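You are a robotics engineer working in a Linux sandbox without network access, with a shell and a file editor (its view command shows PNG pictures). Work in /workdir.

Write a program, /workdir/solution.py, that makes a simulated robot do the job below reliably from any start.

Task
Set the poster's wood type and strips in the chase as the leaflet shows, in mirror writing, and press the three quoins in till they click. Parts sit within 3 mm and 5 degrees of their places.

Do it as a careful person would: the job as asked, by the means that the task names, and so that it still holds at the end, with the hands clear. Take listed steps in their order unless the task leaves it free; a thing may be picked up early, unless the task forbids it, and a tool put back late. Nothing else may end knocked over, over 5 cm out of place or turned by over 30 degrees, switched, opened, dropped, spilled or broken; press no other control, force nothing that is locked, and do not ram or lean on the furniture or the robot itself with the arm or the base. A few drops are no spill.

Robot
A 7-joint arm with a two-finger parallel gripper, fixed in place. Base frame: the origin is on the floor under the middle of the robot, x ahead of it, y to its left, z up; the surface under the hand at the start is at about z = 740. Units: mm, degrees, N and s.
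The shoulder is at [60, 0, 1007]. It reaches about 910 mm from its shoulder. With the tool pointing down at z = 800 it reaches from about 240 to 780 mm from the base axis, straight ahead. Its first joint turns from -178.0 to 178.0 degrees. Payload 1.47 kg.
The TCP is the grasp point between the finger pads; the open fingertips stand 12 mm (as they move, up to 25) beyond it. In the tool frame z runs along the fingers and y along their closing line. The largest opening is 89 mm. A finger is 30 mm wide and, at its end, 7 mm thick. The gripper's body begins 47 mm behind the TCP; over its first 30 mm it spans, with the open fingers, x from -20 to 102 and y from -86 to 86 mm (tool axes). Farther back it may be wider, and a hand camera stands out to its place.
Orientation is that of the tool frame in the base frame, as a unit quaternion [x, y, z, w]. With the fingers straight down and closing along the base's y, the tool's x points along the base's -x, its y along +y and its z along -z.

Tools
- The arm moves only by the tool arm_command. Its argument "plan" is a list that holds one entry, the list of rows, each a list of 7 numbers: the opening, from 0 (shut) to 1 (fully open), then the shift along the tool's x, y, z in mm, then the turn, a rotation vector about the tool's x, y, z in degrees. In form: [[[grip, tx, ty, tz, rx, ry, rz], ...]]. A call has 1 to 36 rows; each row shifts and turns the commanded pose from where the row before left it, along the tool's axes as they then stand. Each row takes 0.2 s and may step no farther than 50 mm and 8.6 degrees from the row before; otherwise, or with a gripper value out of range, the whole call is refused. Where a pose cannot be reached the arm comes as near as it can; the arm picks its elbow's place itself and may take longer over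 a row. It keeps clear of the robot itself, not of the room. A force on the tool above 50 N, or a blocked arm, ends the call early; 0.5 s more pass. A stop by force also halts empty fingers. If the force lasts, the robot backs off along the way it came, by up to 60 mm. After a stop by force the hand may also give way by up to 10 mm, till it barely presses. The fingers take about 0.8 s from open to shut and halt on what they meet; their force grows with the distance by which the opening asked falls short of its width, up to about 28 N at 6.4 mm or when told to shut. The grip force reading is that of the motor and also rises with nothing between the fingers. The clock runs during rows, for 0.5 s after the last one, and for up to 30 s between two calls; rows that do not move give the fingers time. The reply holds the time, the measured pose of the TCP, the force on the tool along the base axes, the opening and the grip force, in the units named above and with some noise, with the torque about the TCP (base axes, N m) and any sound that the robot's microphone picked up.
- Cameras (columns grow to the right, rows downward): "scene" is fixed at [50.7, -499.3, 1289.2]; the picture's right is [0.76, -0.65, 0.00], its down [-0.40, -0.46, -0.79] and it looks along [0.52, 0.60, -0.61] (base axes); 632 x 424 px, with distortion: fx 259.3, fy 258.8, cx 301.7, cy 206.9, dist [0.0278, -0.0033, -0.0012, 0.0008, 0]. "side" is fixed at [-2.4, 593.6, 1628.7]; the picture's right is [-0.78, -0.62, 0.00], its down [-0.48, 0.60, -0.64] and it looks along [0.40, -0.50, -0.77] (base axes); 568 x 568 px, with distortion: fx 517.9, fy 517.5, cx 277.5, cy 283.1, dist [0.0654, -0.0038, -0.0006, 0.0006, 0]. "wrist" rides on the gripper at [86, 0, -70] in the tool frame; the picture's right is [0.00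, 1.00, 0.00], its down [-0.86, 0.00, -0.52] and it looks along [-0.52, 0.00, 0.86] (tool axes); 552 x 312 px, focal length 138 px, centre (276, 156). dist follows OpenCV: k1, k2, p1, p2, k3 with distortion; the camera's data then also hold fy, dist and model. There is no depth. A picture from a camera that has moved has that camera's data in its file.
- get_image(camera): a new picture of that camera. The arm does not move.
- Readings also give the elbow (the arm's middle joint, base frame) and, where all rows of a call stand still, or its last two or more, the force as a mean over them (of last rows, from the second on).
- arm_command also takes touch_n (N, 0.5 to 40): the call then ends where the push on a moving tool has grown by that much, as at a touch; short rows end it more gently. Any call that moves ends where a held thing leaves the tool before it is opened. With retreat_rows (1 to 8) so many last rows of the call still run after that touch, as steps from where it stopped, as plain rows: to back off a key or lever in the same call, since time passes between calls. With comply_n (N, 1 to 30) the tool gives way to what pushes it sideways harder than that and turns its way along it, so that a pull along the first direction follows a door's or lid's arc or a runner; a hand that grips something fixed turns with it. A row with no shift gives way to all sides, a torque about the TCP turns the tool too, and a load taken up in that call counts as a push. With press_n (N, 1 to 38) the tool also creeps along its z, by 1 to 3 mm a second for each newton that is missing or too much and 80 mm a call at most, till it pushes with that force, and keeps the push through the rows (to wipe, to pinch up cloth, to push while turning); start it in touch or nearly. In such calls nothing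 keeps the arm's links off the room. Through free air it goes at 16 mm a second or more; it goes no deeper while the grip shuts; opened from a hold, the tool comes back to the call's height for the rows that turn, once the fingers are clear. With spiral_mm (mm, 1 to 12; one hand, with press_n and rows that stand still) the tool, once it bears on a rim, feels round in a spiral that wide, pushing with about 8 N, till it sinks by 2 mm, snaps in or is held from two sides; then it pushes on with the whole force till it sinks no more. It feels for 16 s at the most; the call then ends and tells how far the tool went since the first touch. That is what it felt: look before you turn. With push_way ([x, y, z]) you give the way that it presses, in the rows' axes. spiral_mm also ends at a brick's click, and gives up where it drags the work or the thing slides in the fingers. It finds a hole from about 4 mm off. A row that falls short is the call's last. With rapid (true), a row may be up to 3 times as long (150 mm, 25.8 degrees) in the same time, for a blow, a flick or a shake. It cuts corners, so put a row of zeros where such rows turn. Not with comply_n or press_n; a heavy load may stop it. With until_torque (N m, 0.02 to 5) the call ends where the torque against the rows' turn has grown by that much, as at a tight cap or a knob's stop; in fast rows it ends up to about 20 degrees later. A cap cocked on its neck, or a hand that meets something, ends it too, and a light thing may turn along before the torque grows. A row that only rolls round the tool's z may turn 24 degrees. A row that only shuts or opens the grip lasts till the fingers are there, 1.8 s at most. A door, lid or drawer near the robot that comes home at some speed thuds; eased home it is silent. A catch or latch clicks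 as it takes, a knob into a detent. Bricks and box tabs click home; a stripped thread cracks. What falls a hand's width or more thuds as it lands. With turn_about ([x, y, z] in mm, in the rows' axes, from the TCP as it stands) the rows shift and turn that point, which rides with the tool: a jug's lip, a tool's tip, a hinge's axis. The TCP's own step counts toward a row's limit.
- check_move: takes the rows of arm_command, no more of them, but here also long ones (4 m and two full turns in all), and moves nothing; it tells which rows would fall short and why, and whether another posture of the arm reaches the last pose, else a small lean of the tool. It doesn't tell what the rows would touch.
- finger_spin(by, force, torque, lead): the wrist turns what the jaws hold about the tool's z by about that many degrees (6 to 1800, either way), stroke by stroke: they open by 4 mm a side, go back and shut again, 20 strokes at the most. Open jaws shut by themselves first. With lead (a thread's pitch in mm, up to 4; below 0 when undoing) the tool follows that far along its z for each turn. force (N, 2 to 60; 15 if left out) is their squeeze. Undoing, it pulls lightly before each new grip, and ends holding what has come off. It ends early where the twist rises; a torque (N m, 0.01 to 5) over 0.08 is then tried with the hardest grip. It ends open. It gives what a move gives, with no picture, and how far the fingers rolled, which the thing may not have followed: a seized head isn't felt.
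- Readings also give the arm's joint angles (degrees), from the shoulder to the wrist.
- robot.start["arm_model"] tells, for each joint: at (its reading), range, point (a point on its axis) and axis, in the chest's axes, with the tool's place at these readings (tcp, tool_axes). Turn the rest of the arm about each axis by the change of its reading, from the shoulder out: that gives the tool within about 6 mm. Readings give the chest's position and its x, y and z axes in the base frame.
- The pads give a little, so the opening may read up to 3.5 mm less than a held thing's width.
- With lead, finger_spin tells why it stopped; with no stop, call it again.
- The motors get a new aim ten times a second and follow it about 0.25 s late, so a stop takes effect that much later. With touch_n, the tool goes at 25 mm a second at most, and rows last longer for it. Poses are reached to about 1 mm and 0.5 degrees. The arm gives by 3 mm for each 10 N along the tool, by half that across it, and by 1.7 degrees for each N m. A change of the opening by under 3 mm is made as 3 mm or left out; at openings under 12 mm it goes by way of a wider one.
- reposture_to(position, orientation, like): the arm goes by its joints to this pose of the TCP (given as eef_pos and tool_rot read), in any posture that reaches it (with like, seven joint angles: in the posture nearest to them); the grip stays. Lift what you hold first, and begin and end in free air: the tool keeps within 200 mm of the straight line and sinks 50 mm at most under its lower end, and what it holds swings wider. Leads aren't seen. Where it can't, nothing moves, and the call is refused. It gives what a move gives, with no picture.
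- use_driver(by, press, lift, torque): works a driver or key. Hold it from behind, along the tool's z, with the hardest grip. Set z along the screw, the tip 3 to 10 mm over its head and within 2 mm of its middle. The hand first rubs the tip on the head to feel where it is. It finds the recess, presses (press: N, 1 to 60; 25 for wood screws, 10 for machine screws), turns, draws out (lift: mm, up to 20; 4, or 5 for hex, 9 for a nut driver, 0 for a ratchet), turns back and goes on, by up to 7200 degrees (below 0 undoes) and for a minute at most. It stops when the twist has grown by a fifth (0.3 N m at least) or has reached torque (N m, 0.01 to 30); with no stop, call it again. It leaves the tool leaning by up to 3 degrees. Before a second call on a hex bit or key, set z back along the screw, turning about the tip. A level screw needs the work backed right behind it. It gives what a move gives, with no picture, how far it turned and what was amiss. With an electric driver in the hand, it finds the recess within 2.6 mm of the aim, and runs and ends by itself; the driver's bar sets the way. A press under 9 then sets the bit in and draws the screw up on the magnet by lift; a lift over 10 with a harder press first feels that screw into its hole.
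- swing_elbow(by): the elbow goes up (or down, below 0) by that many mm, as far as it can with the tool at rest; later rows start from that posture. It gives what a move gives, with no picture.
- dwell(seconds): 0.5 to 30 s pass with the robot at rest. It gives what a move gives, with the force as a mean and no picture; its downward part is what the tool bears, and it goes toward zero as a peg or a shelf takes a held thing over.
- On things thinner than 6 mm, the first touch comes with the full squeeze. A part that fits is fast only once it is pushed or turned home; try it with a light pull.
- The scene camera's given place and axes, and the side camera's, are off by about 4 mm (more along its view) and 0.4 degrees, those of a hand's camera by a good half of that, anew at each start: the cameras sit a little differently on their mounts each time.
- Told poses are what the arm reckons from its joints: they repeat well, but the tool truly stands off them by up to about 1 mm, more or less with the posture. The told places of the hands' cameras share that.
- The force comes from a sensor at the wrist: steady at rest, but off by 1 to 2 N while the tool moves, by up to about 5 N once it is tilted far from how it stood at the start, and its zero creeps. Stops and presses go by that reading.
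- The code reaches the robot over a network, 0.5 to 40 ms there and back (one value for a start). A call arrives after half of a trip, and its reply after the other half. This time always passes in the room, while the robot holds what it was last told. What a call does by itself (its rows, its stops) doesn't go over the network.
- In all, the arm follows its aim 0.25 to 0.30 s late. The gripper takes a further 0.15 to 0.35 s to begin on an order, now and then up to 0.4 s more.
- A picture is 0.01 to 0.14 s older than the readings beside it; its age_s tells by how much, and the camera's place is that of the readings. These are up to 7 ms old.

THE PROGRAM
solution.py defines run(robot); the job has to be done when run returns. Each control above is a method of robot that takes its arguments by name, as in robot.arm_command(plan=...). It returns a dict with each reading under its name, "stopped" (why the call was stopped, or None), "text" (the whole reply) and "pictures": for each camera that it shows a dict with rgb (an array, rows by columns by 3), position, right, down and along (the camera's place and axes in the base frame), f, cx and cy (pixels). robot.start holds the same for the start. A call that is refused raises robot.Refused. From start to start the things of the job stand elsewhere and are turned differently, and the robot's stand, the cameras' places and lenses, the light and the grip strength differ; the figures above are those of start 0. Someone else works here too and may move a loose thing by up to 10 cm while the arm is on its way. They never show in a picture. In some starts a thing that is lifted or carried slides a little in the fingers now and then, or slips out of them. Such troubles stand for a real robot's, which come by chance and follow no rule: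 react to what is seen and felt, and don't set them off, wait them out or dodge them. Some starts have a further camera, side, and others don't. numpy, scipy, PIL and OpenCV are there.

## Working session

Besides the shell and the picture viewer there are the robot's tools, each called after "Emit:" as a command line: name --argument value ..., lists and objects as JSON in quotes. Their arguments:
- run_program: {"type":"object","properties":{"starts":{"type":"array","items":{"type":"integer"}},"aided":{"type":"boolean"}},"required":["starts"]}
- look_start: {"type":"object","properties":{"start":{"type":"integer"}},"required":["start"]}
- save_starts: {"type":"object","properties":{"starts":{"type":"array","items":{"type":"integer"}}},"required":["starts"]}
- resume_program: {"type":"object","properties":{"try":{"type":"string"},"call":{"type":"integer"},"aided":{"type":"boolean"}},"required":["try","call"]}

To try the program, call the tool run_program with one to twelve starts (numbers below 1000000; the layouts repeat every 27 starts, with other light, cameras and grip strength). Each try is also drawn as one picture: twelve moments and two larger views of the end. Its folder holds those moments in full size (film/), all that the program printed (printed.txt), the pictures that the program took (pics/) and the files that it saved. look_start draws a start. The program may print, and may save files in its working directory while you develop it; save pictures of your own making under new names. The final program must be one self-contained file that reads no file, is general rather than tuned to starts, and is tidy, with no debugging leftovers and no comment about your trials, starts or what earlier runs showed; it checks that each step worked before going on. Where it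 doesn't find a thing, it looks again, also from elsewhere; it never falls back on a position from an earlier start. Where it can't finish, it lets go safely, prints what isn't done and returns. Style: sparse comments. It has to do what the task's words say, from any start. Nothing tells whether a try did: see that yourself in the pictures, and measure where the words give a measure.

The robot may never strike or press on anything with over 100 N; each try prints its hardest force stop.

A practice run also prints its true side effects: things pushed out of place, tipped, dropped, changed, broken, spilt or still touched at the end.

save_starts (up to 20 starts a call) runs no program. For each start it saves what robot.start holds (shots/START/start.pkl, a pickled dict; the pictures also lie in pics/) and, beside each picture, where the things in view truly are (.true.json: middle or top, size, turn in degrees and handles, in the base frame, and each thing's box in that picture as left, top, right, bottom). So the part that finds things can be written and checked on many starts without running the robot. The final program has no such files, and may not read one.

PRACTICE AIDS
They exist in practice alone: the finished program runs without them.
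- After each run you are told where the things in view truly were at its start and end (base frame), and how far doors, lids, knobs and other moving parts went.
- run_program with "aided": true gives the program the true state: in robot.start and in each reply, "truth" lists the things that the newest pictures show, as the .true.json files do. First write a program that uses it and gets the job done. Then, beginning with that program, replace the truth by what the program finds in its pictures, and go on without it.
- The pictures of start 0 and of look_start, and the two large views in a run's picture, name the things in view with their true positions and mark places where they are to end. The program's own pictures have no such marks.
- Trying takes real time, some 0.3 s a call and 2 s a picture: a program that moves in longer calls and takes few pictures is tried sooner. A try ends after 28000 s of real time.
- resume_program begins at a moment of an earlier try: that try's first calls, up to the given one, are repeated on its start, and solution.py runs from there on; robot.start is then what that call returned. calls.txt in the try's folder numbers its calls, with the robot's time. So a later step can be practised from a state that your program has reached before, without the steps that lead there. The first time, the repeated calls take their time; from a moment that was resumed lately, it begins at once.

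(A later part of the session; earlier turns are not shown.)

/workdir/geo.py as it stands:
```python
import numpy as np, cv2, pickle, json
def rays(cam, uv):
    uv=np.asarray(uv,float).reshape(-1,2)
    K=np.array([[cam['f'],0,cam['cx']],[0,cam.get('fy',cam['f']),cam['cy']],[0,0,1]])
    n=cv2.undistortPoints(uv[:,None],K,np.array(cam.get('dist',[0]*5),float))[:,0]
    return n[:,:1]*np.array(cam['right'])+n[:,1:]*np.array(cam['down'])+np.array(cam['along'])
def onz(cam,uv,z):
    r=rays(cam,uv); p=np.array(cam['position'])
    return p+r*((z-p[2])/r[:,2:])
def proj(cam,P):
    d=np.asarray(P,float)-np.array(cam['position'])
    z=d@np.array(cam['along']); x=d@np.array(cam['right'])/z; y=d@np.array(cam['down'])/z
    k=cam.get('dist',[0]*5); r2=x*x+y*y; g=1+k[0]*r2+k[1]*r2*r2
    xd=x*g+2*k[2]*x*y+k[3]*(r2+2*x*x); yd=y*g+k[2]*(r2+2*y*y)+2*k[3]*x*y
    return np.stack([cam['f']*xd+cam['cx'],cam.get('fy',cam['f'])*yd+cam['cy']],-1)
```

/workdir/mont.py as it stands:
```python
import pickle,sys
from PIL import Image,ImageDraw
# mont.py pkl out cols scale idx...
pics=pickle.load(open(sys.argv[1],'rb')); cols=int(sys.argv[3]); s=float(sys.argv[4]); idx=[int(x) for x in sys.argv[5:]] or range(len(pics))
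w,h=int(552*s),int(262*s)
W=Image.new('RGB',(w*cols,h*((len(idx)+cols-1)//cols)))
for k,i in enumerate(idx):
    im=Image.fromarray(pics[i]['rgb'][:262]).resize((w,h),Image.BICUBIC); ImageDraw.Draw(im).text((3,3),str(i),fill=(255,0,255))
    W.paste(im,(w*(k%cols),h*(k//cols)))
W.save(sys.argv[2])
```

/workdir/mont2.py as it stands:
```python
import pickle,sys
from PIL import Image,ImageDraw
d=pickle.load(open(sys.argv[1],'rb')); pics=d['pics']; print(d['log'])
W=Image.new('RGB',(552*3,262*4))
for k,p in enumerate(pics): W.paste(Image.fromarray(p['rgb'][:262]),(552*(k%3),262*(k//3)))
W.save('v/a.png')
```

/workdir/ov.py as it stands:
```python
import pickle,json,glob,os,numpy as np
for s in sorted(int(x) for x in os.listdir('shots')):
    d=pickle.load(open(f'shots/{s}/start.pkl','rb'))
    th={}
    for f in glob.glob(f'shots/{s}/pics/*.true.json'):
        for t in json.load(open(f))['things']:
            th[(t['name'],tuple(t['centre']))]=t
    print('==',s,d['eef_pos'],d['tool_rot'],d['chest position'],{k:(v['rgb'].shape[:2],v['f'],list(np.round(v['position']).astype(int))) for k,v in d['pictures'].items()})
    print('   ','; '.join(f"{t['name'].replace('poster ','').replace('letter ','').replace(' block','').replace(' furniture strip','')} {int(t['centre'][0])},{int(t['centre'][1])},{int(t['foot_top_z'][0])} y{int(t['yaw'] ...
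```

```bash
cd /workdir && python mont2.py runs/009_start121/d.pkl && cp v/a.png v/b.png && python mont2.py runs/008_start114/d.pkl && python ov.py | cut -c1-700 && python -c "
import pickle
d=pickle.load(open('runs/009_start121/d.pkl','rb'))
for t in d['truth'][:3]: print(t)
"
```

```text
[]
[]
== 0 [486.5, -221.6, 989.8] [-0.002, 1.0, -0.003, -0.002] [-0.1, -0.1, 1007.0] {'scene': ((424, 632), 259.3, [np.int64(51), np.int64(-499), np.int64(1289)]), 'wrist': ((312, 552), 137.6, [np.int64(402), np.int64(-223), np.int64(1060)]), 'side': ((568, 568), 517.9, [np.int64(-2), np.int64(594), np.int64(1629)])}
    chase 433,14,740 y161; o 569,279,744 y48; p 408,326,744 y-90; e 403,252,744 y85; n 346,429,744 y-35; hare cut 487,396,744 y-96; s 414,417,744 y158; t 338,347,744 y96; u 482,321,744 y-97; d 477,247,744 y-90; i 329,231,744 y178; o 668,294,740 y-7; long 686,-318,740 y90; long 419,-299,744 y-96; dark 544,-315,744 y-98; dark 371,-293,744 y-98
== 1 [399.5, 233.8, 1083.2] [0.0, 1.0, 0.0, 0.0] [0.1, 0.0, 1006.9] {'scene': ((424, 632), 272.5, [np.int64(51), np.int64(-500), np.int64(1289)]), 'wrist': ((312, 552), 137.6, [np.int64(313), np.int64(235), np.int64(1153)]), 'side': ((568, 568), 603.2, [np.int64(121), np.int64(-476), np.int64(1562)])}
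    chase 573,116,740 y73; o 786,414,740 y-103; p 468,405,744 y104; e 414,366,744 y2; n 398,508,744 y-97; hare cut 545,500,744 y-95; s 470,528,744 y-165; t 383,451,744 y-74; u 562,408,744 y86; d 559,353,744 y22; i 371,368,744 y170; o 645,502,744 y155; long 646,-202,744 y-81; long 477,-175,744 y-89; dark 603,-175,744 y-91; dark 429,-175,744 y-91
== 2 [444.5, -152.8, 1054.5] [0.0, 1.0, 0.0, 0.0] [0.1, 0.1, 1007.0] {'scene': ((424, 632), 229.5, [np.int64(220), np.int64(649), np.int64(1289)]), 'wrist': ((312, 552), 137.6, [np.int64(358), np.int64(-153), np.int64(1124)]), 'side': ((568, 568), 583.1, [np.int64(208), np.int64(858), np.int64(1458)])}
    chase 567,123,740 y70; o 761,380,740 y-167; p 468,415,744 y-86; e 468,340,744 y89; n 394,490,744 y-94; hare cut 534,497,744 y-36; s 468,490,744 y-88; t 393,389,744 y26; u 542,415,744 y-93; d 555,328,744 y-119; i 394,340,744 y-91; o 620,440,744 y-91; long 729,-256,740 y-68; long 458,-185,744 y-88; dark 584,-183,744 y-90; dark 410,-186,744 y-90
== 3 [383.5, -326.9, 995.5] [0.0, 1.0, 0.0, 0.0] [0.1, 0.0, 1007.1] {'scene': ((424, 632), 318.0, [np.int64(400), np.int64(649), np.int64(1449)]), 'wrist': ((312, 552), 137.6, [np.int64(299), np.int64(-326), np.int64(1065)]), 'side': ((568, 568), 503.1, [np.int64(8), np.int64(530), np.int64(1652)])}
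    chase 512,69,740 y101; o 673,341,740 y32; p 402,371,744 y-87; e 400,296,744 y88; n 312,421,744 y-177; hare cut 428,444,744 y169; s 366,434,744 y158; t 328,372,744 y88; u 476,369,744 y-94; d 499,291,744 y50; i 306,305,744 y136; o 752,325,740 y134; long 601,-225,744 y-89; long 427,-225,744 y-89; dark 553,-225,744 y-91; dark 379,-225,744 y-91
== 4 [396.8, 236.1, 1082.6] [0.001, 1.0, 0.001, -0.001] [-0.0, 0.2, 1007.0] {'scene': ((424, 632), 248.6, [np.int64(221), np.int64(-649), np.int64(1449)]), 'wrist': ((312, 552), 137.6, [np.int64(312), np.int64(237), np.int64(1152)]), 'side': ((568, 568), 747.1, [np.int64(-520), np.int64(823), np.int64(1809)])}
    chase 370,408,740 y-35; o 217,738,744 y-18; p 143,594,744 y-40; e 203,528,744 y1; n 58,577,744 y-142; hare cut 114,704,744 y26; s 64,639,744 y57; t 4,601,744 y-57; u 194,648,744 y-46; d 235,624,744 y131; i 121,464,744 y51; o 310,640,744 y-176; long 802,368,740 y115; long 566,159,744 y-48; dark 661,241,744 y-50; dark 530,127,744 y-50
== 5 [503.6, -8.2, 1083.4] [0.0, 1.0, 0.0, 0.0] [0.1, 0.1, 1007.0] {'scene': ((424, 632), 305.7, [np.int64(400), np.int64(-649), np.int64(1289)]), 'wrist': ((312, 552), 137.6, [np.int64(418), np.int64(-7), np.int64(1153)]), 'side': ((568, 568), 574.7, [np.int64(138), np.int64(617), np.int64(1615)])}
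    chase 542,70,740 y-168; o 627,302,744 y-15; p 516,421,744 y-69; e 489,272,744 y84; n 382,418,744 y167; hare cut 621,455,744 y122; s 481,476,744 y97; t 387,356,744 y28; u 446,425,744 y-118; d 546,292,744 y-90; i 389,296,744 y-132; o 801,298,740 y37; long 651,-225,744 y-89; long 476,-244,744 y-89; dark 603,-225,744 y-91; dark 429,-225,744 y-91
== 6 [530.2, 22.8, 994.3] [0.0, 1.0, -0.001, -0.001] [0.2, -0.0, 1007.1] {'scene': ((424, 632), 250.0, [np.int64(50), np.int64(500), np.int64(1449)]), 'wrist': ((312, 552), 137.6, [np.int64(444), np.int64(22), np.int64(1064)]), 'side': ((568, 568), 480.1, [np.int64(188), np.int64(783), np.int64(1640)])}
    chase 551,113,740 y164; o 822,394,740 y28; p 569,407,744 y-1; e 494,367,744 y115; n 406,563,740 y-87; hare cut 606,512,744 y100; s 506,475,744 y145; t 419,397,744 y158; u 617,417,744 y91; d 421,332,744 y166; i 438,460,744 y77; o 655,326,744 y-19; long 860,-203,740 y-65; long 508,-215,744 y-98; dark 633,-183,744 y-91; dark 459,-184,744 y-91
== 7 [495.6, 24.8, 984.0] [0.0, 1.0, 0.0, 0.0] [-0.0, 0.2, 1007.1] {'scene': ((424, 632), 256.6, [np.int64(221), np.int64(649), np.int64(1289)]), 'wrist': ((312, 552), 137.6, [np.int64(410), np.int64(23), np.int64(1054)]), 'side': ((568, 568), 608.7, [np.int64(-81), np.int64(663), np.int64(1397)])}
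    chase 544,15,740 y-167; o 636,362,744 y121; p 478,326,744 y-87; e 488,255,744 y12; n 387,410,744 y42; hare cut 553,400,744 y-93; s 452,414,744 y-106; t 384,337,744 y-9; u 552,325,744 y-93; d 556,271,744 y-85; i 384,256,744 y-77; o 644,253,744 y-167; long 651,-275,744 y-89; long 477,-275,744 y-89; dark 603,-275,744 y-91; dark 429,-275,744 y-91
== 8 [354.9, -316.1, 996.1] [0.0, 1.0, -0.001, 0.001] [-0.1, 0.0, 1007.2] {'scene': ((424, 632), 255.7, [np.int64(220), np.int64(649), np.int64(1289)]), 'wrist': ((312, 552), 137.6, [np.int64(270), np.int64(-317), np.int64(1066)]), 'side': ((568, 568), 581.7, [np.int64(152), np.int64(760), np.int64(1540)])}
    chase 479,89,740 y-92; o 582,264,744 y176; p 582,463,744 y-137; e 390,321,744 y-87; n 320,438,744 y-166; hare cut 492,440,744 y-93; s 418,440,744 y-88; t 388,373,744 y44; u 492,365,744 y-93; d 513,305,744 y145; i 317,277,744 y-96; o 719,367,740 y86; long 602,-242,744 y-89; long 428,-242,744 y-89; dark 554,-242,744 y-91; dark 380,-242,744 y-91
== 9 [384.1, -0.8, 1057.0] [0.001, 1.0, 0.0, 0.0] [-0.0, -0.1, 1007.0] {'scene': ((424, 632), 288.2, [np.int64(221), np.int64(-500), np.int64(1289)]), 'wrist': ((312, 552), 137.6, [np.int64(299), np.int64(-2), np.int64(1127)]), 'side': ((568, 568), 639.0, [np.int64(165), np.int64(-786), np.int64(1374)])}
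    chase 491,20,740 y-27; o 598,391,744 y169; p 423,325,744 y-92; e 373,227,744 y173; n 357,407,744 y-100; hare cut 505,391,744 y-99; s 431,399,744 y-94; t 321,302,744 y97; u 492,292,744 y-15; d 511,217,744 y-38; i 299,250,744 y-3; o 590,282,744 y137; long 602,-276,744 y-84; long 429,-292,744 y-84; dark 554,-280,744 y-86; dark 381,-297,744 y-86
== 10 [435.8, 49.7, 1045.7] [0.0, 1.0, 0.0, 0.0] [0.0, 0.1, 1006.8] {'scene': ((424, 632), 316.3, [np.int64(50), np.int64(649), np.int64(1449)]), 'wrist': ((312, 552), 137.6, [np.int64(352), np.int64(50), np.int64(1115)]), 'side': ((568, 568), 643.6, [np.int64(11), np.int64(769), np.int64(1415)])}
    chase 488,39,740 y-176; o 604,259,744 y-180; p 463,342,744 y-80; e 471,268,744 y95; n 395,421,744 y22; hare cut 542,448,744 y-153; s 455,417,744 y-82; t 362,352,744 y-27; u 545,334,744 y155; d 545,276,744 y-80; i 398,260,744 y-85; o 632,387,744 y-25; long 762,-276,740 y-101; long 455,-226,744 y-91; dark 581,-230,744 y-93; dark 410,-268,744 y89
== 11 [445.6, -126.0, 985.5] [-0.001, 1.0, 0.0, 0.0] [0.0, -0.0, 1007.0] {'scene': ((424, 632), 252.9, [np.int64(220), np.int64(499), np.int64(1289)]), 'wrist': ((312, 552), 137.6, [np.int64(361), np.int64(-127), np.int64(1055)]), 'side': ((568, 568), 605.8, [np.int64(-92), np.int64(767), np.int64(1416)])}
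    chase 435,102,740 y-90; o 665,460,740 y117; p 419,413,744 y-86; e 419,338,744 y89; n 345,488,744 y-94; hare cut 493,488,744 y-93; s 407,471,744 y-123; t 345,413,744 y89; u 481,397,744 y132; d 521,333,744 y-35; i 345,338,744 y-91; o 592,389,744 y-160; long 599,-177,744 y-86; long 425,-187,744 y-86; dark 551,-180,744 y-88; dark 378,-190,744 y-88
== 12 [368.8, -317.3, 983.9] [0.0, 1.0, 0.0, -0.001] [-0.0, -0.2, 1006.7] {'scene': ((424, 632), 252.2, [np.int64(50), np.int64(649), np.int64(1449)]), 'wrist': ((312, 552), 137.6, [np.int64(284), np.int64(-316), np.int64(1054)]), 'side': ((568, 568), 519.8, [np.int64(-20), np.int64(580), np.int64(1622)])}
    chase 488,75,740 y180; o 567,269,744 y-125; p 452,444,744 y123; e 442,272,744 y8; n 354,428,744 y-175; hare cut 530,465,744 y168; s 309,432,744 y-180; t 344,363,744 y90; u 488,357,744 y-51; d 498,269,744 y-119; i 351,312,744 y-144; o 550,341,744 y-89; long 712,-323,740 y-70; long 433,-250,744 y93; dark 583,-230,744 y-102; dark 375,-249,744 y-90
== 13 [439.0, -17.6, 1009.7] [0.001, 1.0, -0.001, 0.001] [0.2, 0.0, 1007.1] {'scene': ((424, 632), 264.1, [np.int64(400), np.int64(500), np.int64(1449)]), 'wrist': ((312, 552), 137.6, [np.int64(352), np.int64(-16), np.int64(1079)]), 'side': ((568, 568), 557.5, [np.int64(-564), np.int64(371), np.int64(1399)])}
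    chase 360,421,740 y-139; o 160,718,744 y111; p 119,542,744 y-38; e 175,492,744 y137; n 11,510,744 y132; hare cut 146,631,744 y154; s 63,592,744 y-39; t 70,487,744 y137; u 184,573,744 y148; d 225,547,744 y-38; i 104,417,744 y8; o 257,811,740 y-151; long 655,266,744 y-44; long 532,143,744 y-44; dark 621,232,744 y-46; dark 466,142,744 y-47
== 14 [458.1, 63.6, 984.1] [0.0, 1.0, -0.001, -0.001] [0.1, 0.0, 1007.0] {'scene': ((424, 632), 321.2, [np.int64(400), np.int64(650), np.int64(1449)]), 'wrist': ((312, 552), 137.6, [np.int64(372), np.int64(63), np.int64(1054)]), 'side': ((568, 568), 468.4, [np.int64(-208), np.int64(467), np.int64(1681)])}
    chase 381,439,740 y-45; o 337,757,740 y-140; p 114,592,744 y-41; e 167,539,744 y134; n 25,578,744 y-168; hare cut 139,672,744 y119; s 60,645,744 y-42; t 62,539,744 y134; u 204,643,744 y-41; d 219,592,744 y-41; i 116,472,744 y133; o 257,685,744 y72; long 700,290,744 y-45; long 574,170,744 y-45; dark 665,257,744 y-47; dark 539,137,744 y-47
== 15 [463.1, 267.1, 1001.6] [0.001, 1.0, 0.001, 0.001] [-0.0, -0.0, 1006.8] {'scene': ((424, 632), 316.9, [np.int64(221), np.int64(-649), np.int64(1449)]), 'wrist': ((312, 552), 137.6, [np.int64(377), np.int64(266), np.int64(1072)]), 'side': ((568, 568), 574.3, [np.int64(16), np.int64(-427), np.int64(1539)])}
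    chase 556,131,740 y-157; o 675,396,744 y-162; p 518,415,744 y-86; e 543,363,744 y3; n 498,562,740 y-91; hare cut 575,509,744 y93; s 518,490,744 y-88; t 450,310,744 y99; u 458,505,744 y-135; d 617,345,744 y-172; i 494,354,744 y-89; o 676,332,744 y159; long 784,-219,740 y84; long 511,-183,744 y-86; dark 663,-207,744 y77; dark 470,-141,744 y-88
== 16 [466.0, 260.4, 1005.3] [0.0, 1.0, 0.0, 0.0] [0.1, -0.1, 1007.0] {'scene': ((424, 632), 247.4, [np.int64(50), np.int64(499), np.int64(1289)]), 'wrist': ((312, 552), 137.6, [np.int64(380), np.int64(259), np.int64(1075)]), 'side': ((568, 568), 515.5, [np.int64(172), np.int64(-663), np.int64(1410)])}
    chase 543,55,740 y-165; o 716,401,740 y87; p 468,365,744 y-86; e 389,282,744 y86; n 369,432,744 y-169; hare cut 542,440,744 y-93; s 442,518,740 y-73; t 402,361,744 y-167; u 542,365,744 y-93; d 545,272,744 y-178; i 374,505,740 y-82; o 639,425,744 y40; long 650,-229,744 y-89; long 476,-230,744 y-89; dark 602,-230,744 y-91; dark 428,-230,744 y-91
== 17 [459.9, 50.6, 1001.6] [0.001, 1.0, 0.0, 0.0] [-0.0, 0.1, 1007.1] {'scene': ((424, 632), 329.8, [np.int64(220), np.int64(649), np.int64(1289)]), 'wrist': ((312, 552), 137.6, [np.int64(374), np.int64(52), np.int64(1072)]), 'side': ((568, 568), 602.4, [np.int64(249), np.int64(-804), np.int64(1411)])}
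    chase 529,32,740 y-91; o 764,308,740 y50; p 448,302,744 y-141; e 482,237,744 y-173; n 375,435,744 y102; hare cut 519,407,744 y0; s 433,434,744 y-175; t 372,290,744 y-8; u 542,330,744 y-94; d 541,255,744 y-87; i 376,231,744 y-153; o 645,285,744 y2; long 762,-311,740 y-93; long 465,-277,744 y-93; dark 591,-286,744 y-95; dark 417,-273,744 y-95
== 18 [391.7, -247.1, 1053.8] [-0.001, 1.0, 0.0, 0.0] [0.0, -0.2, 1007.1] {'scene': ((424, 632), 313.7, [np.int64(51), np.int64(649), np.int64(1289)]), 'wrist': ((312, 552), 137.6, [np.int64(307), np.int64(-249), np.int64(1123)]), 'side': ((568, 568), 766.5, [np.int64(-14), np.int64(943), np.int64(1756)])}
    chase 547,89,740 y174; o 602,428,744 y-88; p 398,320,744 y-17; e 462,271,744 y92; n 378,443,744 y-120; hare cut 517,424,744 y-58; s 350,324,744 y3; t 398,385,744 y76; u 532,350,744 y-90; d 536,275,744 y-84; i 388,267,744 y-88; o 717,357,740 y20; long 649,-242,744 y-91; long 475,-236,744 y-91; dark 601,-240,744 y-93; dark 427,-234,744 y-93
== 19 [434.1, 206.8, 1038.0] [0.0, 1.0, 0.0, 0.0] [0.2, 0.0, 1007.0] {'scene': ((424, 632), 280.4, [np.int64(51), np.int64(500), np.int64(1289)]), 'wrist': ((312, 552), 137.6, [np.int64(348), np.int64(208), np.int64(1108)]), 'side': ((568, 568), 586.9, [np.int64(21), np.int64(-560), np.int64(1484)])}
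    chase 535,115,740 y-171; o 641,396,744 y60; p 496,374,744 y154; e 472,324,744 y82; n 390,486,744 y-90; hare cut 563,464,744 y-99; s 489,473,744 y-94; t 420,412,744 y75; u 554,390,744 y-100; d 546,315,744 y-93; i 399,332,744 y-98; o 616,329,744 y-15; long 704,-227,740 y83; long 477,-175,744 y-89; dark 603,-175,744 y-91; dark 429,-175,744 y-91
== 20 [195.7, 385.1, 1037.8] [0.0, 1.0, 0.001, 0.001] [-0.0, 0.1, 1007.0] {'scene': ((424, 632), 216.4, [np.int64(399), np.int64(-499), np.int64(1450)]), 'wrist': ((312, 552), 137.6, [np.int64(109), np.int64(386), np.int64(1108)]), 'side': ((568, 568), 458.8, [np.int64(385), np.int64(-383), np.int64(1404)])}
    chase 446,461,740 y-146; o 268,766,744 y-53; p 187,609,744 y76; e 245,557,744 y127; n 83,646,744 y174; hare cut 210,720,744 y-54; s 152,674,744 y-49; t 141,569,744 y128; u 256,661,744 y-55; d 303,603,744 y-48; i 198,521,744 y-22; o 307,688,744 y42; long 735,329,744 y-46; long 608,209,744 y-46; dark 700,296,744 y-48; dark 573,176,744 y-48
== 21 [445.6, 124.3, 997.0] [0.0, 1.0, 0.0, 0.0] [-0.1, -0.2, 1007.0] {'scene': ((424, 632), 323.6, [np.int64(220), np.int64(-499), np.int64(1289)]), 'wrist': ((312, 552), 137.6, [np.int64(360), np.int64(126), np.int64(1066)]), 'side': ((568, 568), 766.5, [np.int64(-118), np.int64(1108), np.int64(1684)])}
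    chase 494,172,740 y68; o 573,554,744 y111; p 422,490,744 y-176; e 416,358,744 y-102; n 328,536,744 y-144; hare cut 492,540,744 y-93; s 362,412,744 y96; t 344,465,744 y89; u 492,465,744 y-93; d 492,390,744 y-86; i 424,429,744 y-24; o 680,482,740 y125; long 719,-211,740 y-74; long 427,-125,744 y-89; dark 553,-125,744 y-91; dark 379,-125,744 y-91
== 22 [405.7, 347.5, 1065.5] [0.0, 1.0, 0.0, 0.0] [-0.1, 0.1, 1006.8] {'scene': ((424, 632), 251.1, [np.int64(50), np.int64(500), np.int64(1449)]), 'wrist': ((312, 552), 137.6, [np.int64(321), np.int64(346), np.int64(1135)]), 'side': ((568, 568), 517.8, [np.int64(195), np.int64(-413), np.int64(1615)])}
    chase 473,181,740 y-93; o 671,543,740 y-133; p 537,581,744 y142; e 407,381,744 y-93; n 379,436,744 y138; hare cut 439,564,744 y39; s 310,372,744 y-71; t 311,443,744 y65; u 464,466,744 y-33; d 471,405,744 y-85; i 369,501,744 y40; o 661,429,740 y63; long 736,-189,740 y140; long 427,-125,744 y-89; dark 553,-125,744 y-91; dark 379,-125,744 y-91
== 23 [454.9, 88.7, 997.9] [0.002, 1.0, 0.0, 0.001] [-0.1, 0.2, 1007.0] {'scene': ((424, 632), 216.8, [np.int64(50), np.int64(500), np.int64(1289)]), 'wrist': ((312, 552), 137.6, [np.int64(370), np.int64(90), np.int64(1067)]), 'side': ((568, 568), 572.4, [np.int64(-377), np.int64(876), np.int64(1387)])}
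    chase 341,436,740 y134; o 170,754,744 y-59; p 102,620,744 y-58; e 140,544,744 y63; n -16,626,744 y-50; hare cut 91,728,744 y-49; s 59,660,744 y-163; t 36,572,744 y133; u 143,674,744 y-50; d 193,599,744 y-36; i 88,517,744 y-47; o 263,667,744 y-117; long 658,330,744 y-46; long 530,212,744 y-46; dark 637,277,744 y142; dark 495,179,744 y-48
== 24 [113.7, 515.3, 1031.1] [0.001, 1.0, 0.001, 0.0] [-0.0, -0.0, 1006.9] {'scene': ((424, 632), 243.1, [np.int64(400), np.int64(-499), np.int64(1289)]), 'wrist': ((312, 552), 137.6, [np.int64(28), np.int64(516), np.int64(1101)]), 'side': ((568, 568), 615.6, [np.int64(340), np.int64(-248), np.int64(1682)])}
    chase 439,369,740 y-47; o 301,678,744 y-116; p 198,552,744 y-153; e 231,514,744 y134; n 56,581,744 y98; hare cut 176,689,744 y55; s 126,621,744 y-43; t 147,573,744 y-48; u 227,600,744 y-135; d 312,559,744 y-150; i 207,449,744 y-64; o 352,600,744 y-35; long 725,266,744 y-44; long 602,143,744 y-44; dark 692,232,744 y-46; dark 568,109,744 y-46
== 25 [455.8, 81.1, 1007.8] [0.001, 1.0, -0.001, 0.001] [-0.1, 0.1, 1007.1] {'scene': ((424, 632), 252.1, [np.int64(51), np.int64(650), np.int64(1449)]), 'wrist': ((312, 552), 137.6, [np.int64(369), np.int64(82), np.int64(1077)]), 'side': ((568, 568), 480.1, [np.int64(-213), np.int64(464), np.int64(1654)])}
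    chase 418,400,740 y-45; o 243,691,744 y-41; p 164,553,744 y-45; e 205,519,744 y29; n 42,581,744 y111; hare cut 168,676,744 y-60; s 115,610,744 y-47; t 91,492,744 y-8; u 237,614,744 y-153; d 273,558,744 y153; i 171,464,744 y40; o 334,746,740 y132; long 726,266,744 y-44; long 603,143,744 y-44; dark 692,232,744 y-46; dark 569,109,744 y-46
== 26 [452.9, 96.6, 1067.7] [0.0, 1.0, 0.0, 0.0] [0.0, -0.0, 1007.0] {'scene': ((424, 632), 319.1, [np.int64(400), np.int64(-499), np.int64(1450)]), 'wrist': ((312, 552), 137.6, [np.int64(368), np.int64(97), np.int64(1137)]), 'side': ((568, 568), 492.9, [np.int64(-197), np.int64(522), np.int64(1664)])}
    chase 384,448,740 y45; o 206,788,744 y47; p 164,649,744 y-39; e 213,621,744 y-98; n 59,647,744 y-47; hare cut 160,755,744 y-46; s 109,701,744 y-41; t 153,575,744 y-157; u 215,703,744 y-46; d 269,652,744 y-39; i 133,529,744 y-148; o 327,716,744 y43; long 680,378,744 y-44; long 557,255,744 y-44; dark 646,344,744 y-46; dark 523,221,744 y-46
== 27 [421.1, -146.5, 1076.8] [0.0, 1.0, 0.0, 0.0] [0.1, -0.0, 1007.2] {'scene': ((424, 632), 311.8, [np.int64(220), np.int64(649), np.int64(1289)]), 'wrist': ((312, 552), 137.6, [np.int64(335), np.int64(-145), np.int64(1146)]), 'side': ((568, 568), 468.4, [np.int64(174), np.int64(559), np.int64(1726)])}
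    chase 433,14,740 y161; o 569,279,744 y48; p 408,326,744 y-90; e 403,252,744 y85; n 346,429,744 y-35; hare cut 487,396,744 y-96; s 414,417,744 y158; t 338,347,744 y96; u 482,321,744 y-97; d 477,247,744 y-90; i 329,231,744 y178; o 668,294,740 y-7; long 686,-318,740 y90; long 419,-299,744 y-96; dark 544,-315,744 y-98; dark 371,-293,744 y-98
== 28 [392.3, -245.4, 1057.9] [0.0, 1.0, 0.0, 0.0] [-0.1, -0.0, 1006.8] {'scene': ((424, 632), 216.4, [np.int64(401), np.int64(500), np.int64(1289)]), 'wrist': ((312, 552), 137.6, [np.int64(307), np.int64(-247), np.int64(1128)]), 'side': ((568, 568), 534.9, [np.int64(178), np.int64(755), np.int64(1581)])}
    chase 573,116,740 y73; o 786,414,740 y-103; p 468,405,744 y104; e 414,366,744 y2; n 398,508,744 y-97; hare cut 545,500,744 y-95; s 470,528,744 y-165; t 383,451,744 y-74; u 562,408,744 y86; d 559,353,744 y22; i 371,368,744 y170; o 645,502,744 y155; long 646,-202,744 y-81; long 477,-175,744 y-89; dark 603,-175,744 y-91; dark 429,-175,744 y-91
== 54 [350.1, 309.7, 998.4] [0.001, 1.0, 0.0, 0.0] [0.1, 0.1, 1006.9] {'scene': ((424, 632), 329.9, [np.int64(220), np.int64(-499), np.int64(1449)]), 'wrist': ((312, 552), 137.6, [np.int64(263), np.int64(310), np.int64(1068)]), 'side': ((568, 568), 577.1, [np.int64(68), np.int64(-639), np.int64(1574)])}
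    chase 433,14,740 y161; o 569,279,744 y48; p 408,326,744 y-90; e 403,252,744 y85; n 346,429,744 y-35; hare cut 487,396,744 y-96; s 414,417,744 y158; t 338,347,744 y96; u 482,321,744 y-97; d 477,247,744 y-90; i 329,231,744 y178; o 668,294,740 y-7; long 686,-318,740 y90; long 419,-299,744 y-96; dark 544,-315,744 y-98; dark 371,-293,744 y-98
{'name': 'poster chase', 'centre': [360.0, 421.0, 750.0], 'size': [245.0, 185.0, 21.0], 'yaw': -139.0, 'tilt': 0, 'foot_top_z': [740.0, 761.0]}
{'name': 'poster letter o block', 'centre': [160.0, 718.0, 756.0], 'size': [32.0, 42.0, 23.0], 'yaw': 111.0, 'tilt': 0, 'foot_top_z': [744.0, 767.0]}
{'name': 'poster letter p block', 'centre': [119.0, 542.0, 756.0], 'size': [28.0, 42.0, 23.0], 'yaw': -38.0, 'tilt': 0, 'foot_top_z': [744.0, 767.0]}
```

View /workdir/v/b.png

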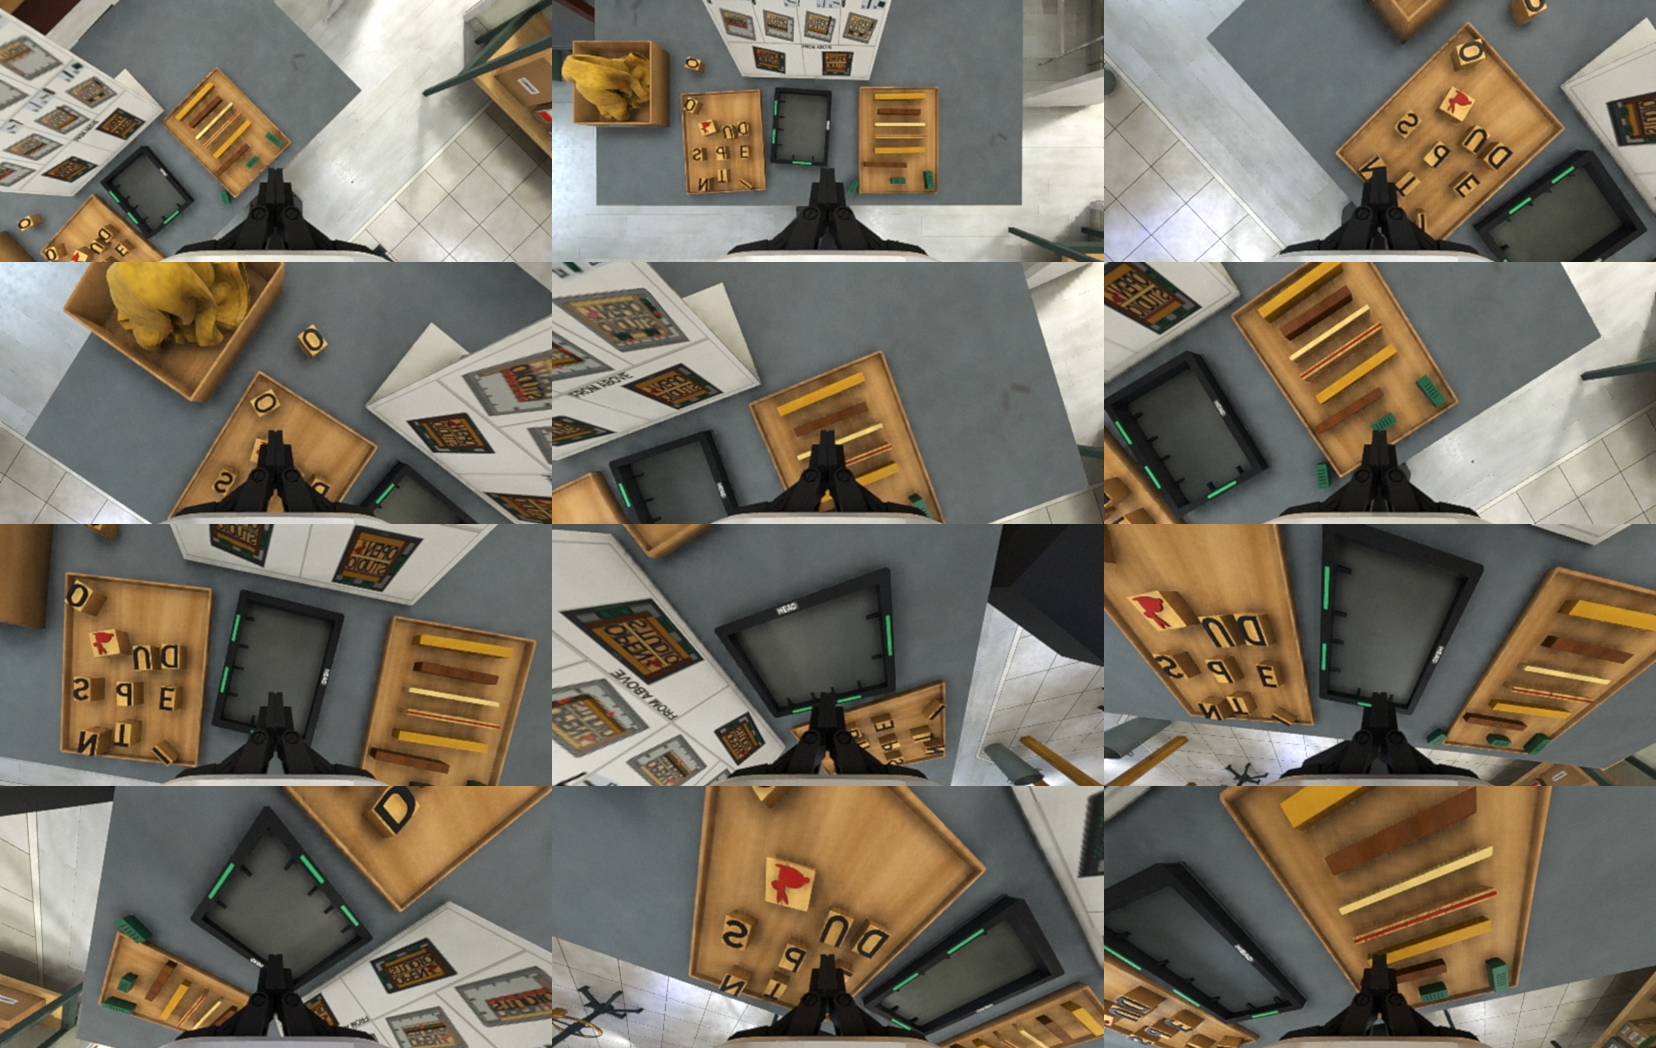

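View /workdir/start0/pics/000_side.png

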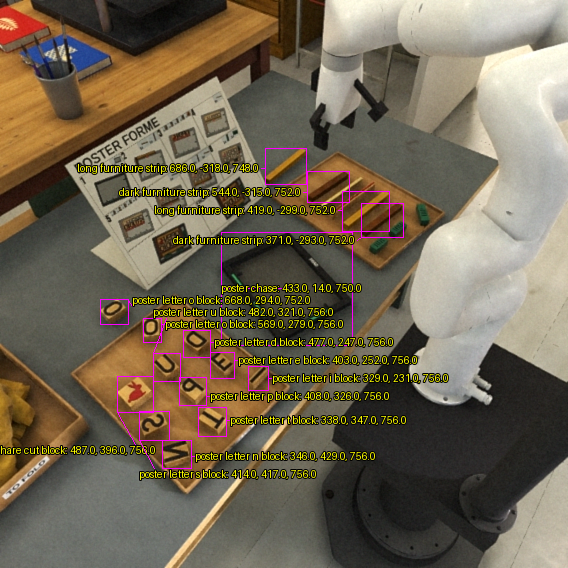

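```bash
cd /workdir && cat leaf.py; ls v runs/004_start0 runs/004_start0/pics | head -80
```

```text
import pickle,glob,sys
from geo import *
from PIL import Image
pics=pickle.load(open('runs/004_start0/p.pkl','rb'))
n=np.array([0.862,-0.012,-0.507]); up=np.array([0.507,-0.007,0.862]); u=np.cross(n,up); o=np.array([664,0,741.])
def rect(c,x0,x1,h0,h1,s=7):
    X,H=np.meshgrid(np.arange(x0,x1,1/s),np.arange(h1,h0,-1/s))
    P=o+X[...,None]*np.array([-0.014,-1,0])+H[...,None]*up
    uv=proj(c,P).astype(np.float32)
    return cv2.remap(c['rgb'],uv[...,0],uv[...,1],cv2.INTER_LANCZOS4)
a=np.vstack([np.hstack([rect(pics[5],-105,5,160,260),rect(pics[6],-5,105,160,260)]),np.hstack([rect(pics[7],95,205,160,260),rect(pics[11],-205,-95,70,170)])])
Image.fromarray(a).save('v/a.png')
a=np.vstack([np.hstack([rect(pics[12],-105,5,70,170),rect(pics[13],-5,105,70,170)]),np.hstack([rect(pics[13],95,205,70,170),rect(pics[13],45,155,-5,95)])])
Image.fromarray(a).save('v/b.png')
runs/004_start0:
calls.txt
film
film.png
p.pkl
pics
printed.txt
solution.py

runs/004_start0/pics:
000_scene.json
000_scene.png
000_side.json
000_side.png
000_wrist.json
000_wrist.png
002_wrist.json
002_wrist.png
004_wrist.json
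004_wrist.png
007_wrist.json
007_wrist.png
009_wrist.json
009_wrist.png
011_wrist.json
011_wrist.png
014_wrist.json
014_wrist.png
016_wrist.json
016_wrist.png
018_wrist.json
018_wrist.png
020_wrist.json
020_wrist.png
023_wrist.json
023_wrist.png
025_wrist.json
025_wrist.png
027_wrist.json
027_wrist.png
029_wrist.json
029_wrist.png
032_wrist.json
032_wrist.png

v:
a.png
b.png
```

```bash
cd /workdir && python leaf.py && python -c "
from PIL import Image
a=Image.open('v/a.png');b=Image.open('v/b.png');W=Image.new('RGB',(a.width*2,a.height));W.paste(a,(0,0));W.paste(b,(a.width,0));W.resize((W.width*6//10,W.height*6//10),Image.LANCZOS).save('v/c.png')
" && python mont.py runs/005_start0/p.pkl v/d.png 3 1 0 1 2 3 7 8 10 12 14 17 18 19 20 22 24 26 27 28
```

```text
(no output)
```

View /workdir/v/c.png

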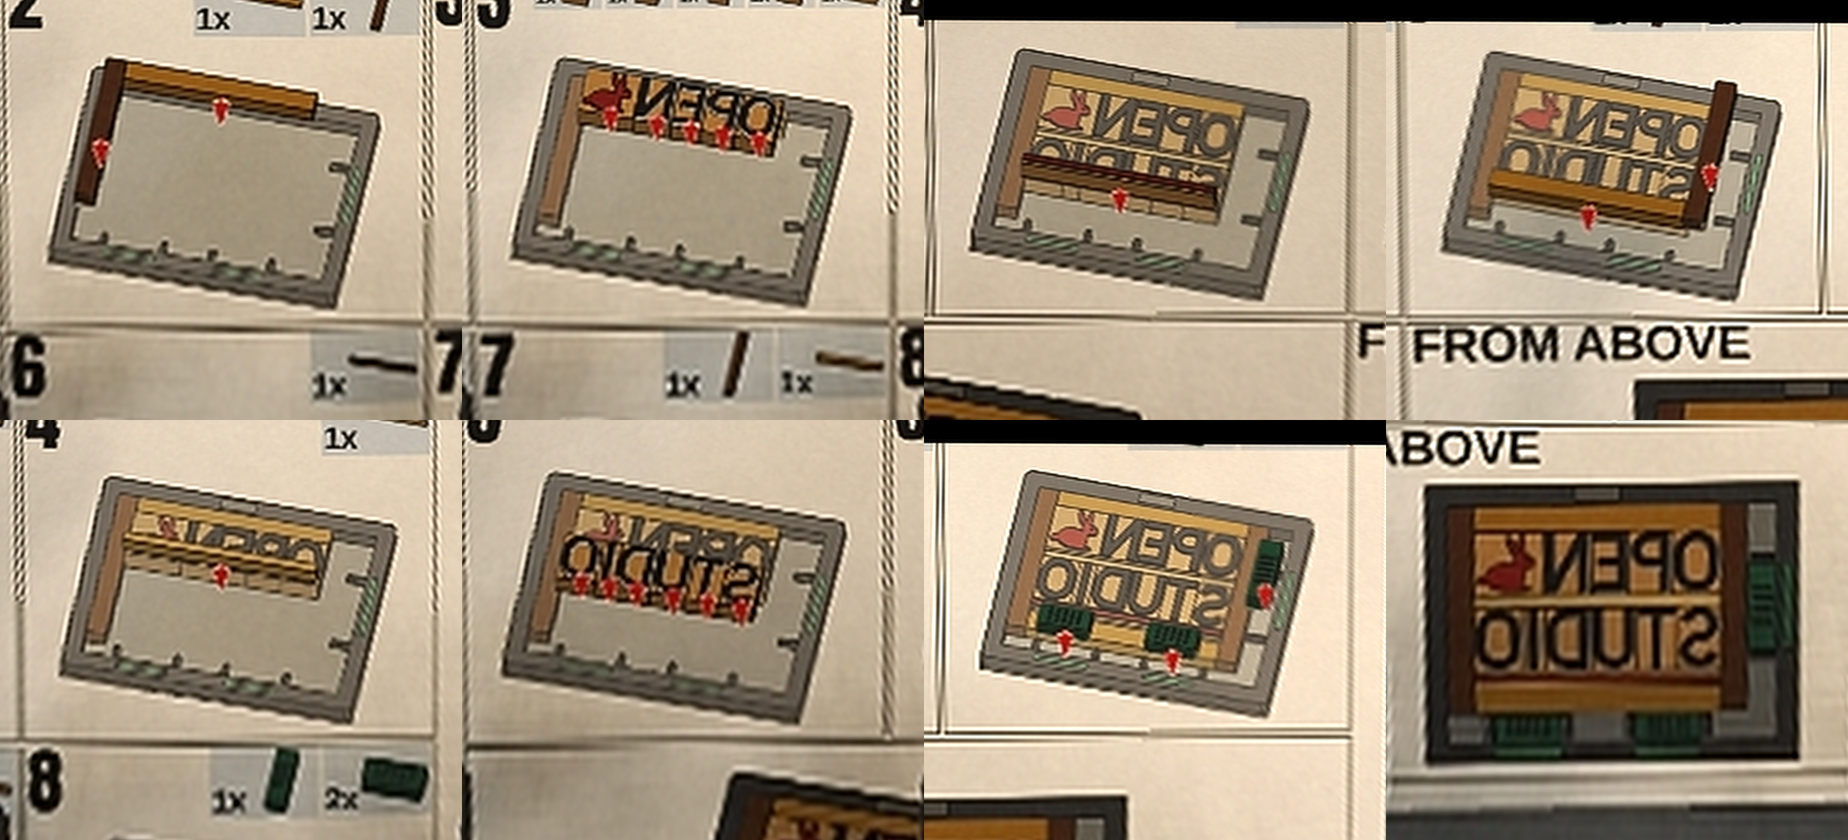

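View /workdir/v/d.png

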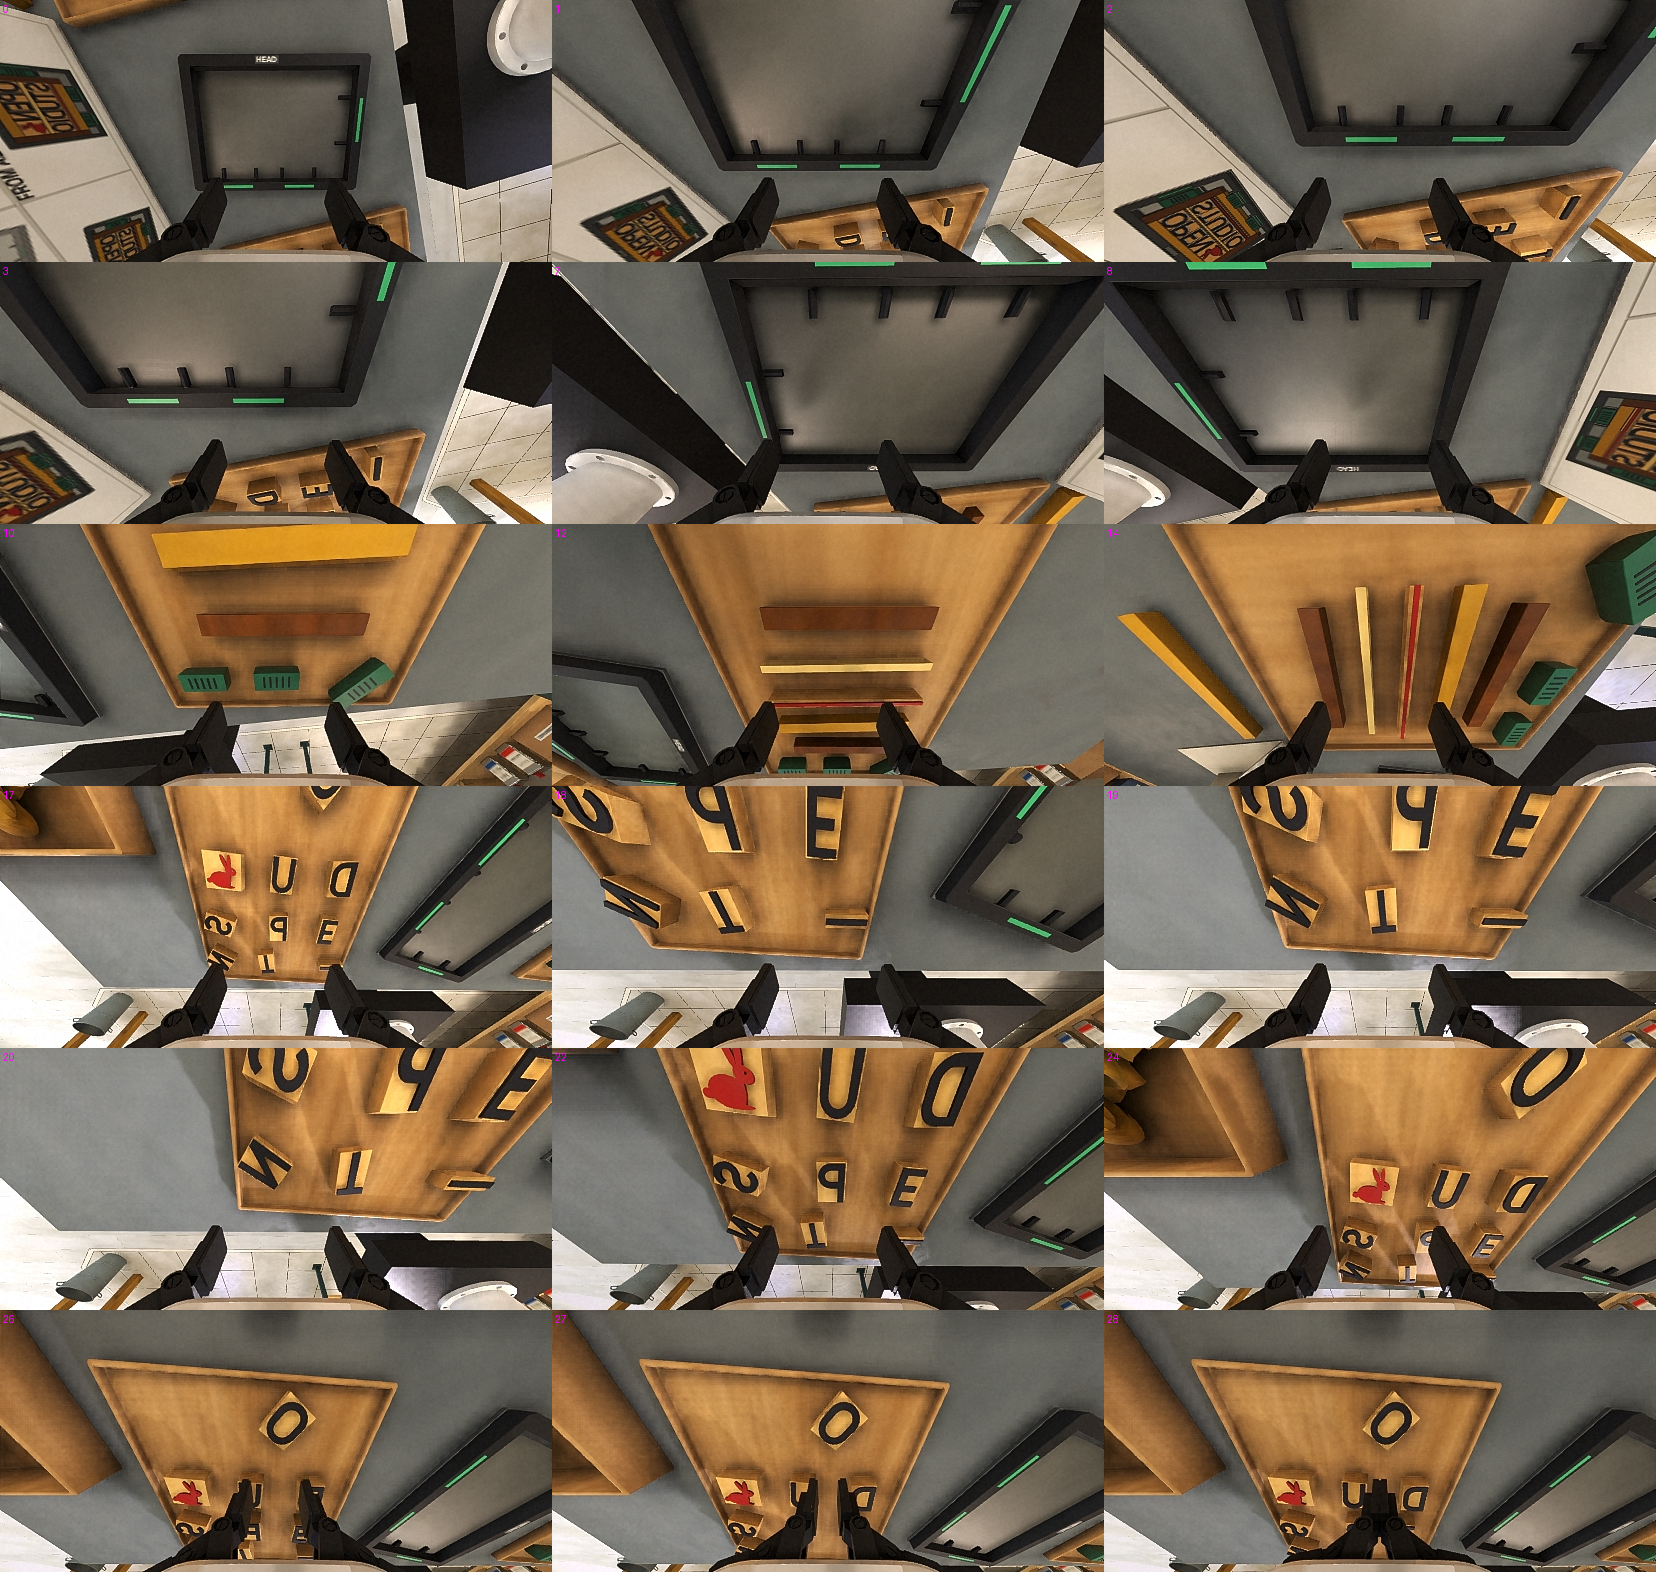

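```bash
mkdir -p /workdir/src && cd /workdir && cat > src/a_arm.py <<'EOF'
import cv2
import numpy as np
from scipy.ndimage import gaussian_filter, map_coordinates
from scipy.optimize import least_squares, minimize
from scipy.spatial.transform import Rotation

SHOULDER = np.array([60.0, 0.0, 1007.0])
CAMERA = np.array([86.0, 0.0, -70.0])
OPEN = 88.8


def unit(angle):
    return np.array([np.cos(np.radians(angle)), np.sin(np.radians(angle))])


def wrap(angle, period=360):
    return (angle + period / 2) % period - period / 2


def bearing(vector):
    return np.degrees(np.arctan2(vector[1], vector[0]))


def azimuth(point):
    return bearing(np.asarray(point[:2]) - SHOULDER[:2])


def attitude(pose):
    """Tool rotation of a pose (x, y, z, heading of the camera side, pitch, roll)."""
    return Rotation.from_euler("ZYX", [pose[3], -pose[4], 180 + pose[5]], degrees=True)


def make_pose(point, heading, pitch=0.0, roll=0.0):
    middle = azimuth(point)
    return np.array([*point, middle + wrap(heading - middle), pitch, roll], float)


def raised(pose, z):
    return np.array([pose[0], pose[1], z, *pose[3:]])


def finger_length(opening):
    """How far the fingertips stand beyond the TCP."""
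    return np.interp(opening, [0, 8, 18, 27, 36, 44, 53, 71, 89],
                     [24.6, 25.3, 25.6, 25.4, 24.8, 24.0, 22.5, 18.9, 12.5])


class Arm:
    def __init__(self, robot):
        self.robot = robot
        self.reading = robot.start
        self.opening = self.width
        self.pose = self.measured()

    @property
    def width(self):
        return self.reading["gripper_width"]

    @property
    def force(self):
        return np.array(self.reading["wrist_force"])

    def measured(self):
        point = self.reading["eef_pos"]
        heading, pitch, roll = Rotation.from_quat(self.reading["tool_rot"]).as_euler("ZYX", degrees=True)
        near = azimuth(point) - self.reading["joint angles"][6]
        return np.array([*point, near + wrap(heading - near), -pitch, wrap(roll - 180)])

    def rows(self, poses):
        rows, last = [], self.pose
        for pose in poses:
            back = attitude(last).inv()
            turn = (back * attitude(pose)).as_rotvec(degrees=True)
            rows.append([min(self.opening / OPEN, 1.0), *back.apply(pose[:3] - last[:3]), *turn])
            last = pose
        return np.array(rows).tolist()

    def move(self, *goals, step=45.0, **options):
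        """Go through the goals in straight lines; False if something stopped the arm."""
        poses, last = [], self.pose
        for goal in goals:
            change = goal - last
            count = max(np.linalg.norm(change[:3]) / step, np.linalg.norm(change[3:]) / 7.5, 1)
            poses += [last + change * t for t in np.linspace(0, 1, int(np.ceil(count)) + 1)[1:]]
            last = goal
        for part in np.array_split(poses, -(-len(poses) // 36)):
            self.reading = self.robot.arm_command(plan=[self.rows(part)], **options)
            self.pose = part[-1]
            if self.reading["stopped"]:
                self.pose = self.measured()
                return False
        return True

    def set_opening(self, opening, rows=2):
        self.opening = opening
        self.move(*[self.pose] * rows)
EOF
cat > src/x1.py <<'EOF'

def run(robot):
    np.set_printoptions(precision=2,suppress=True,linewidth=200)
    a=Arm(robot); C=np.array([434.65,12.98]); yaw=161.07; U=unit(yaw); V=unit(yaw+90)
    def at(u,v,z,h): return make_pose([*(C+U*u+V*v),z],h)
    def loc():
        p=np.array(a.reading['eef_pos']); return np.array([(p[:2]-C)@U,(p[:2]-C)@V,p[2]])
    def F(): return np.array([a.force[:2]@U,a.force[:2]@V,a.force[2]])
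    a.opening=0
    h=yaw+180
    a.move(at(0,0,850,h)); a.move(at(0,0,776,h)); print(loc(),F(),a.width)
    a.move(at(0,0,764,h),step=.5,touch_n=3); print('floor',loc(),F(),a.reading['stopped'])
    for z in (772.5,777,783):
        a.move(at(0,0,z,h)); a.move(at(0,64,z,h)); 
        a.move(at(0,76,z,h),step=.4,touch_n=2); print('face',loc(),F(),a.pose[3]-h,a.reading['stopped'])
    for z in (772.5,783):
        a.move(at(0,30,z,h)); a.move(at(-87,30,z,h)); 
        a.move(at(-99,30,z,h),step=.4,touch_n=2); print('edge',loc(),F(),a.reading['stopped'])
    z=775
    a.move(at(0,30,z,h)); a.move(at(0,66,z,h)); 
    for v in np.arange(67,78,.5):
        a.move(at(0,v,z,h)); print(v,loc(),F(),a.reading['stopped'])
        if abs(F()[1])>30: break
    a.move(at(0,30,z,h)); a.move(at(0,30,850,h))
EOF
cat src/a_arm.py src/x1.py > solution.py
```

```text
(no output)
```

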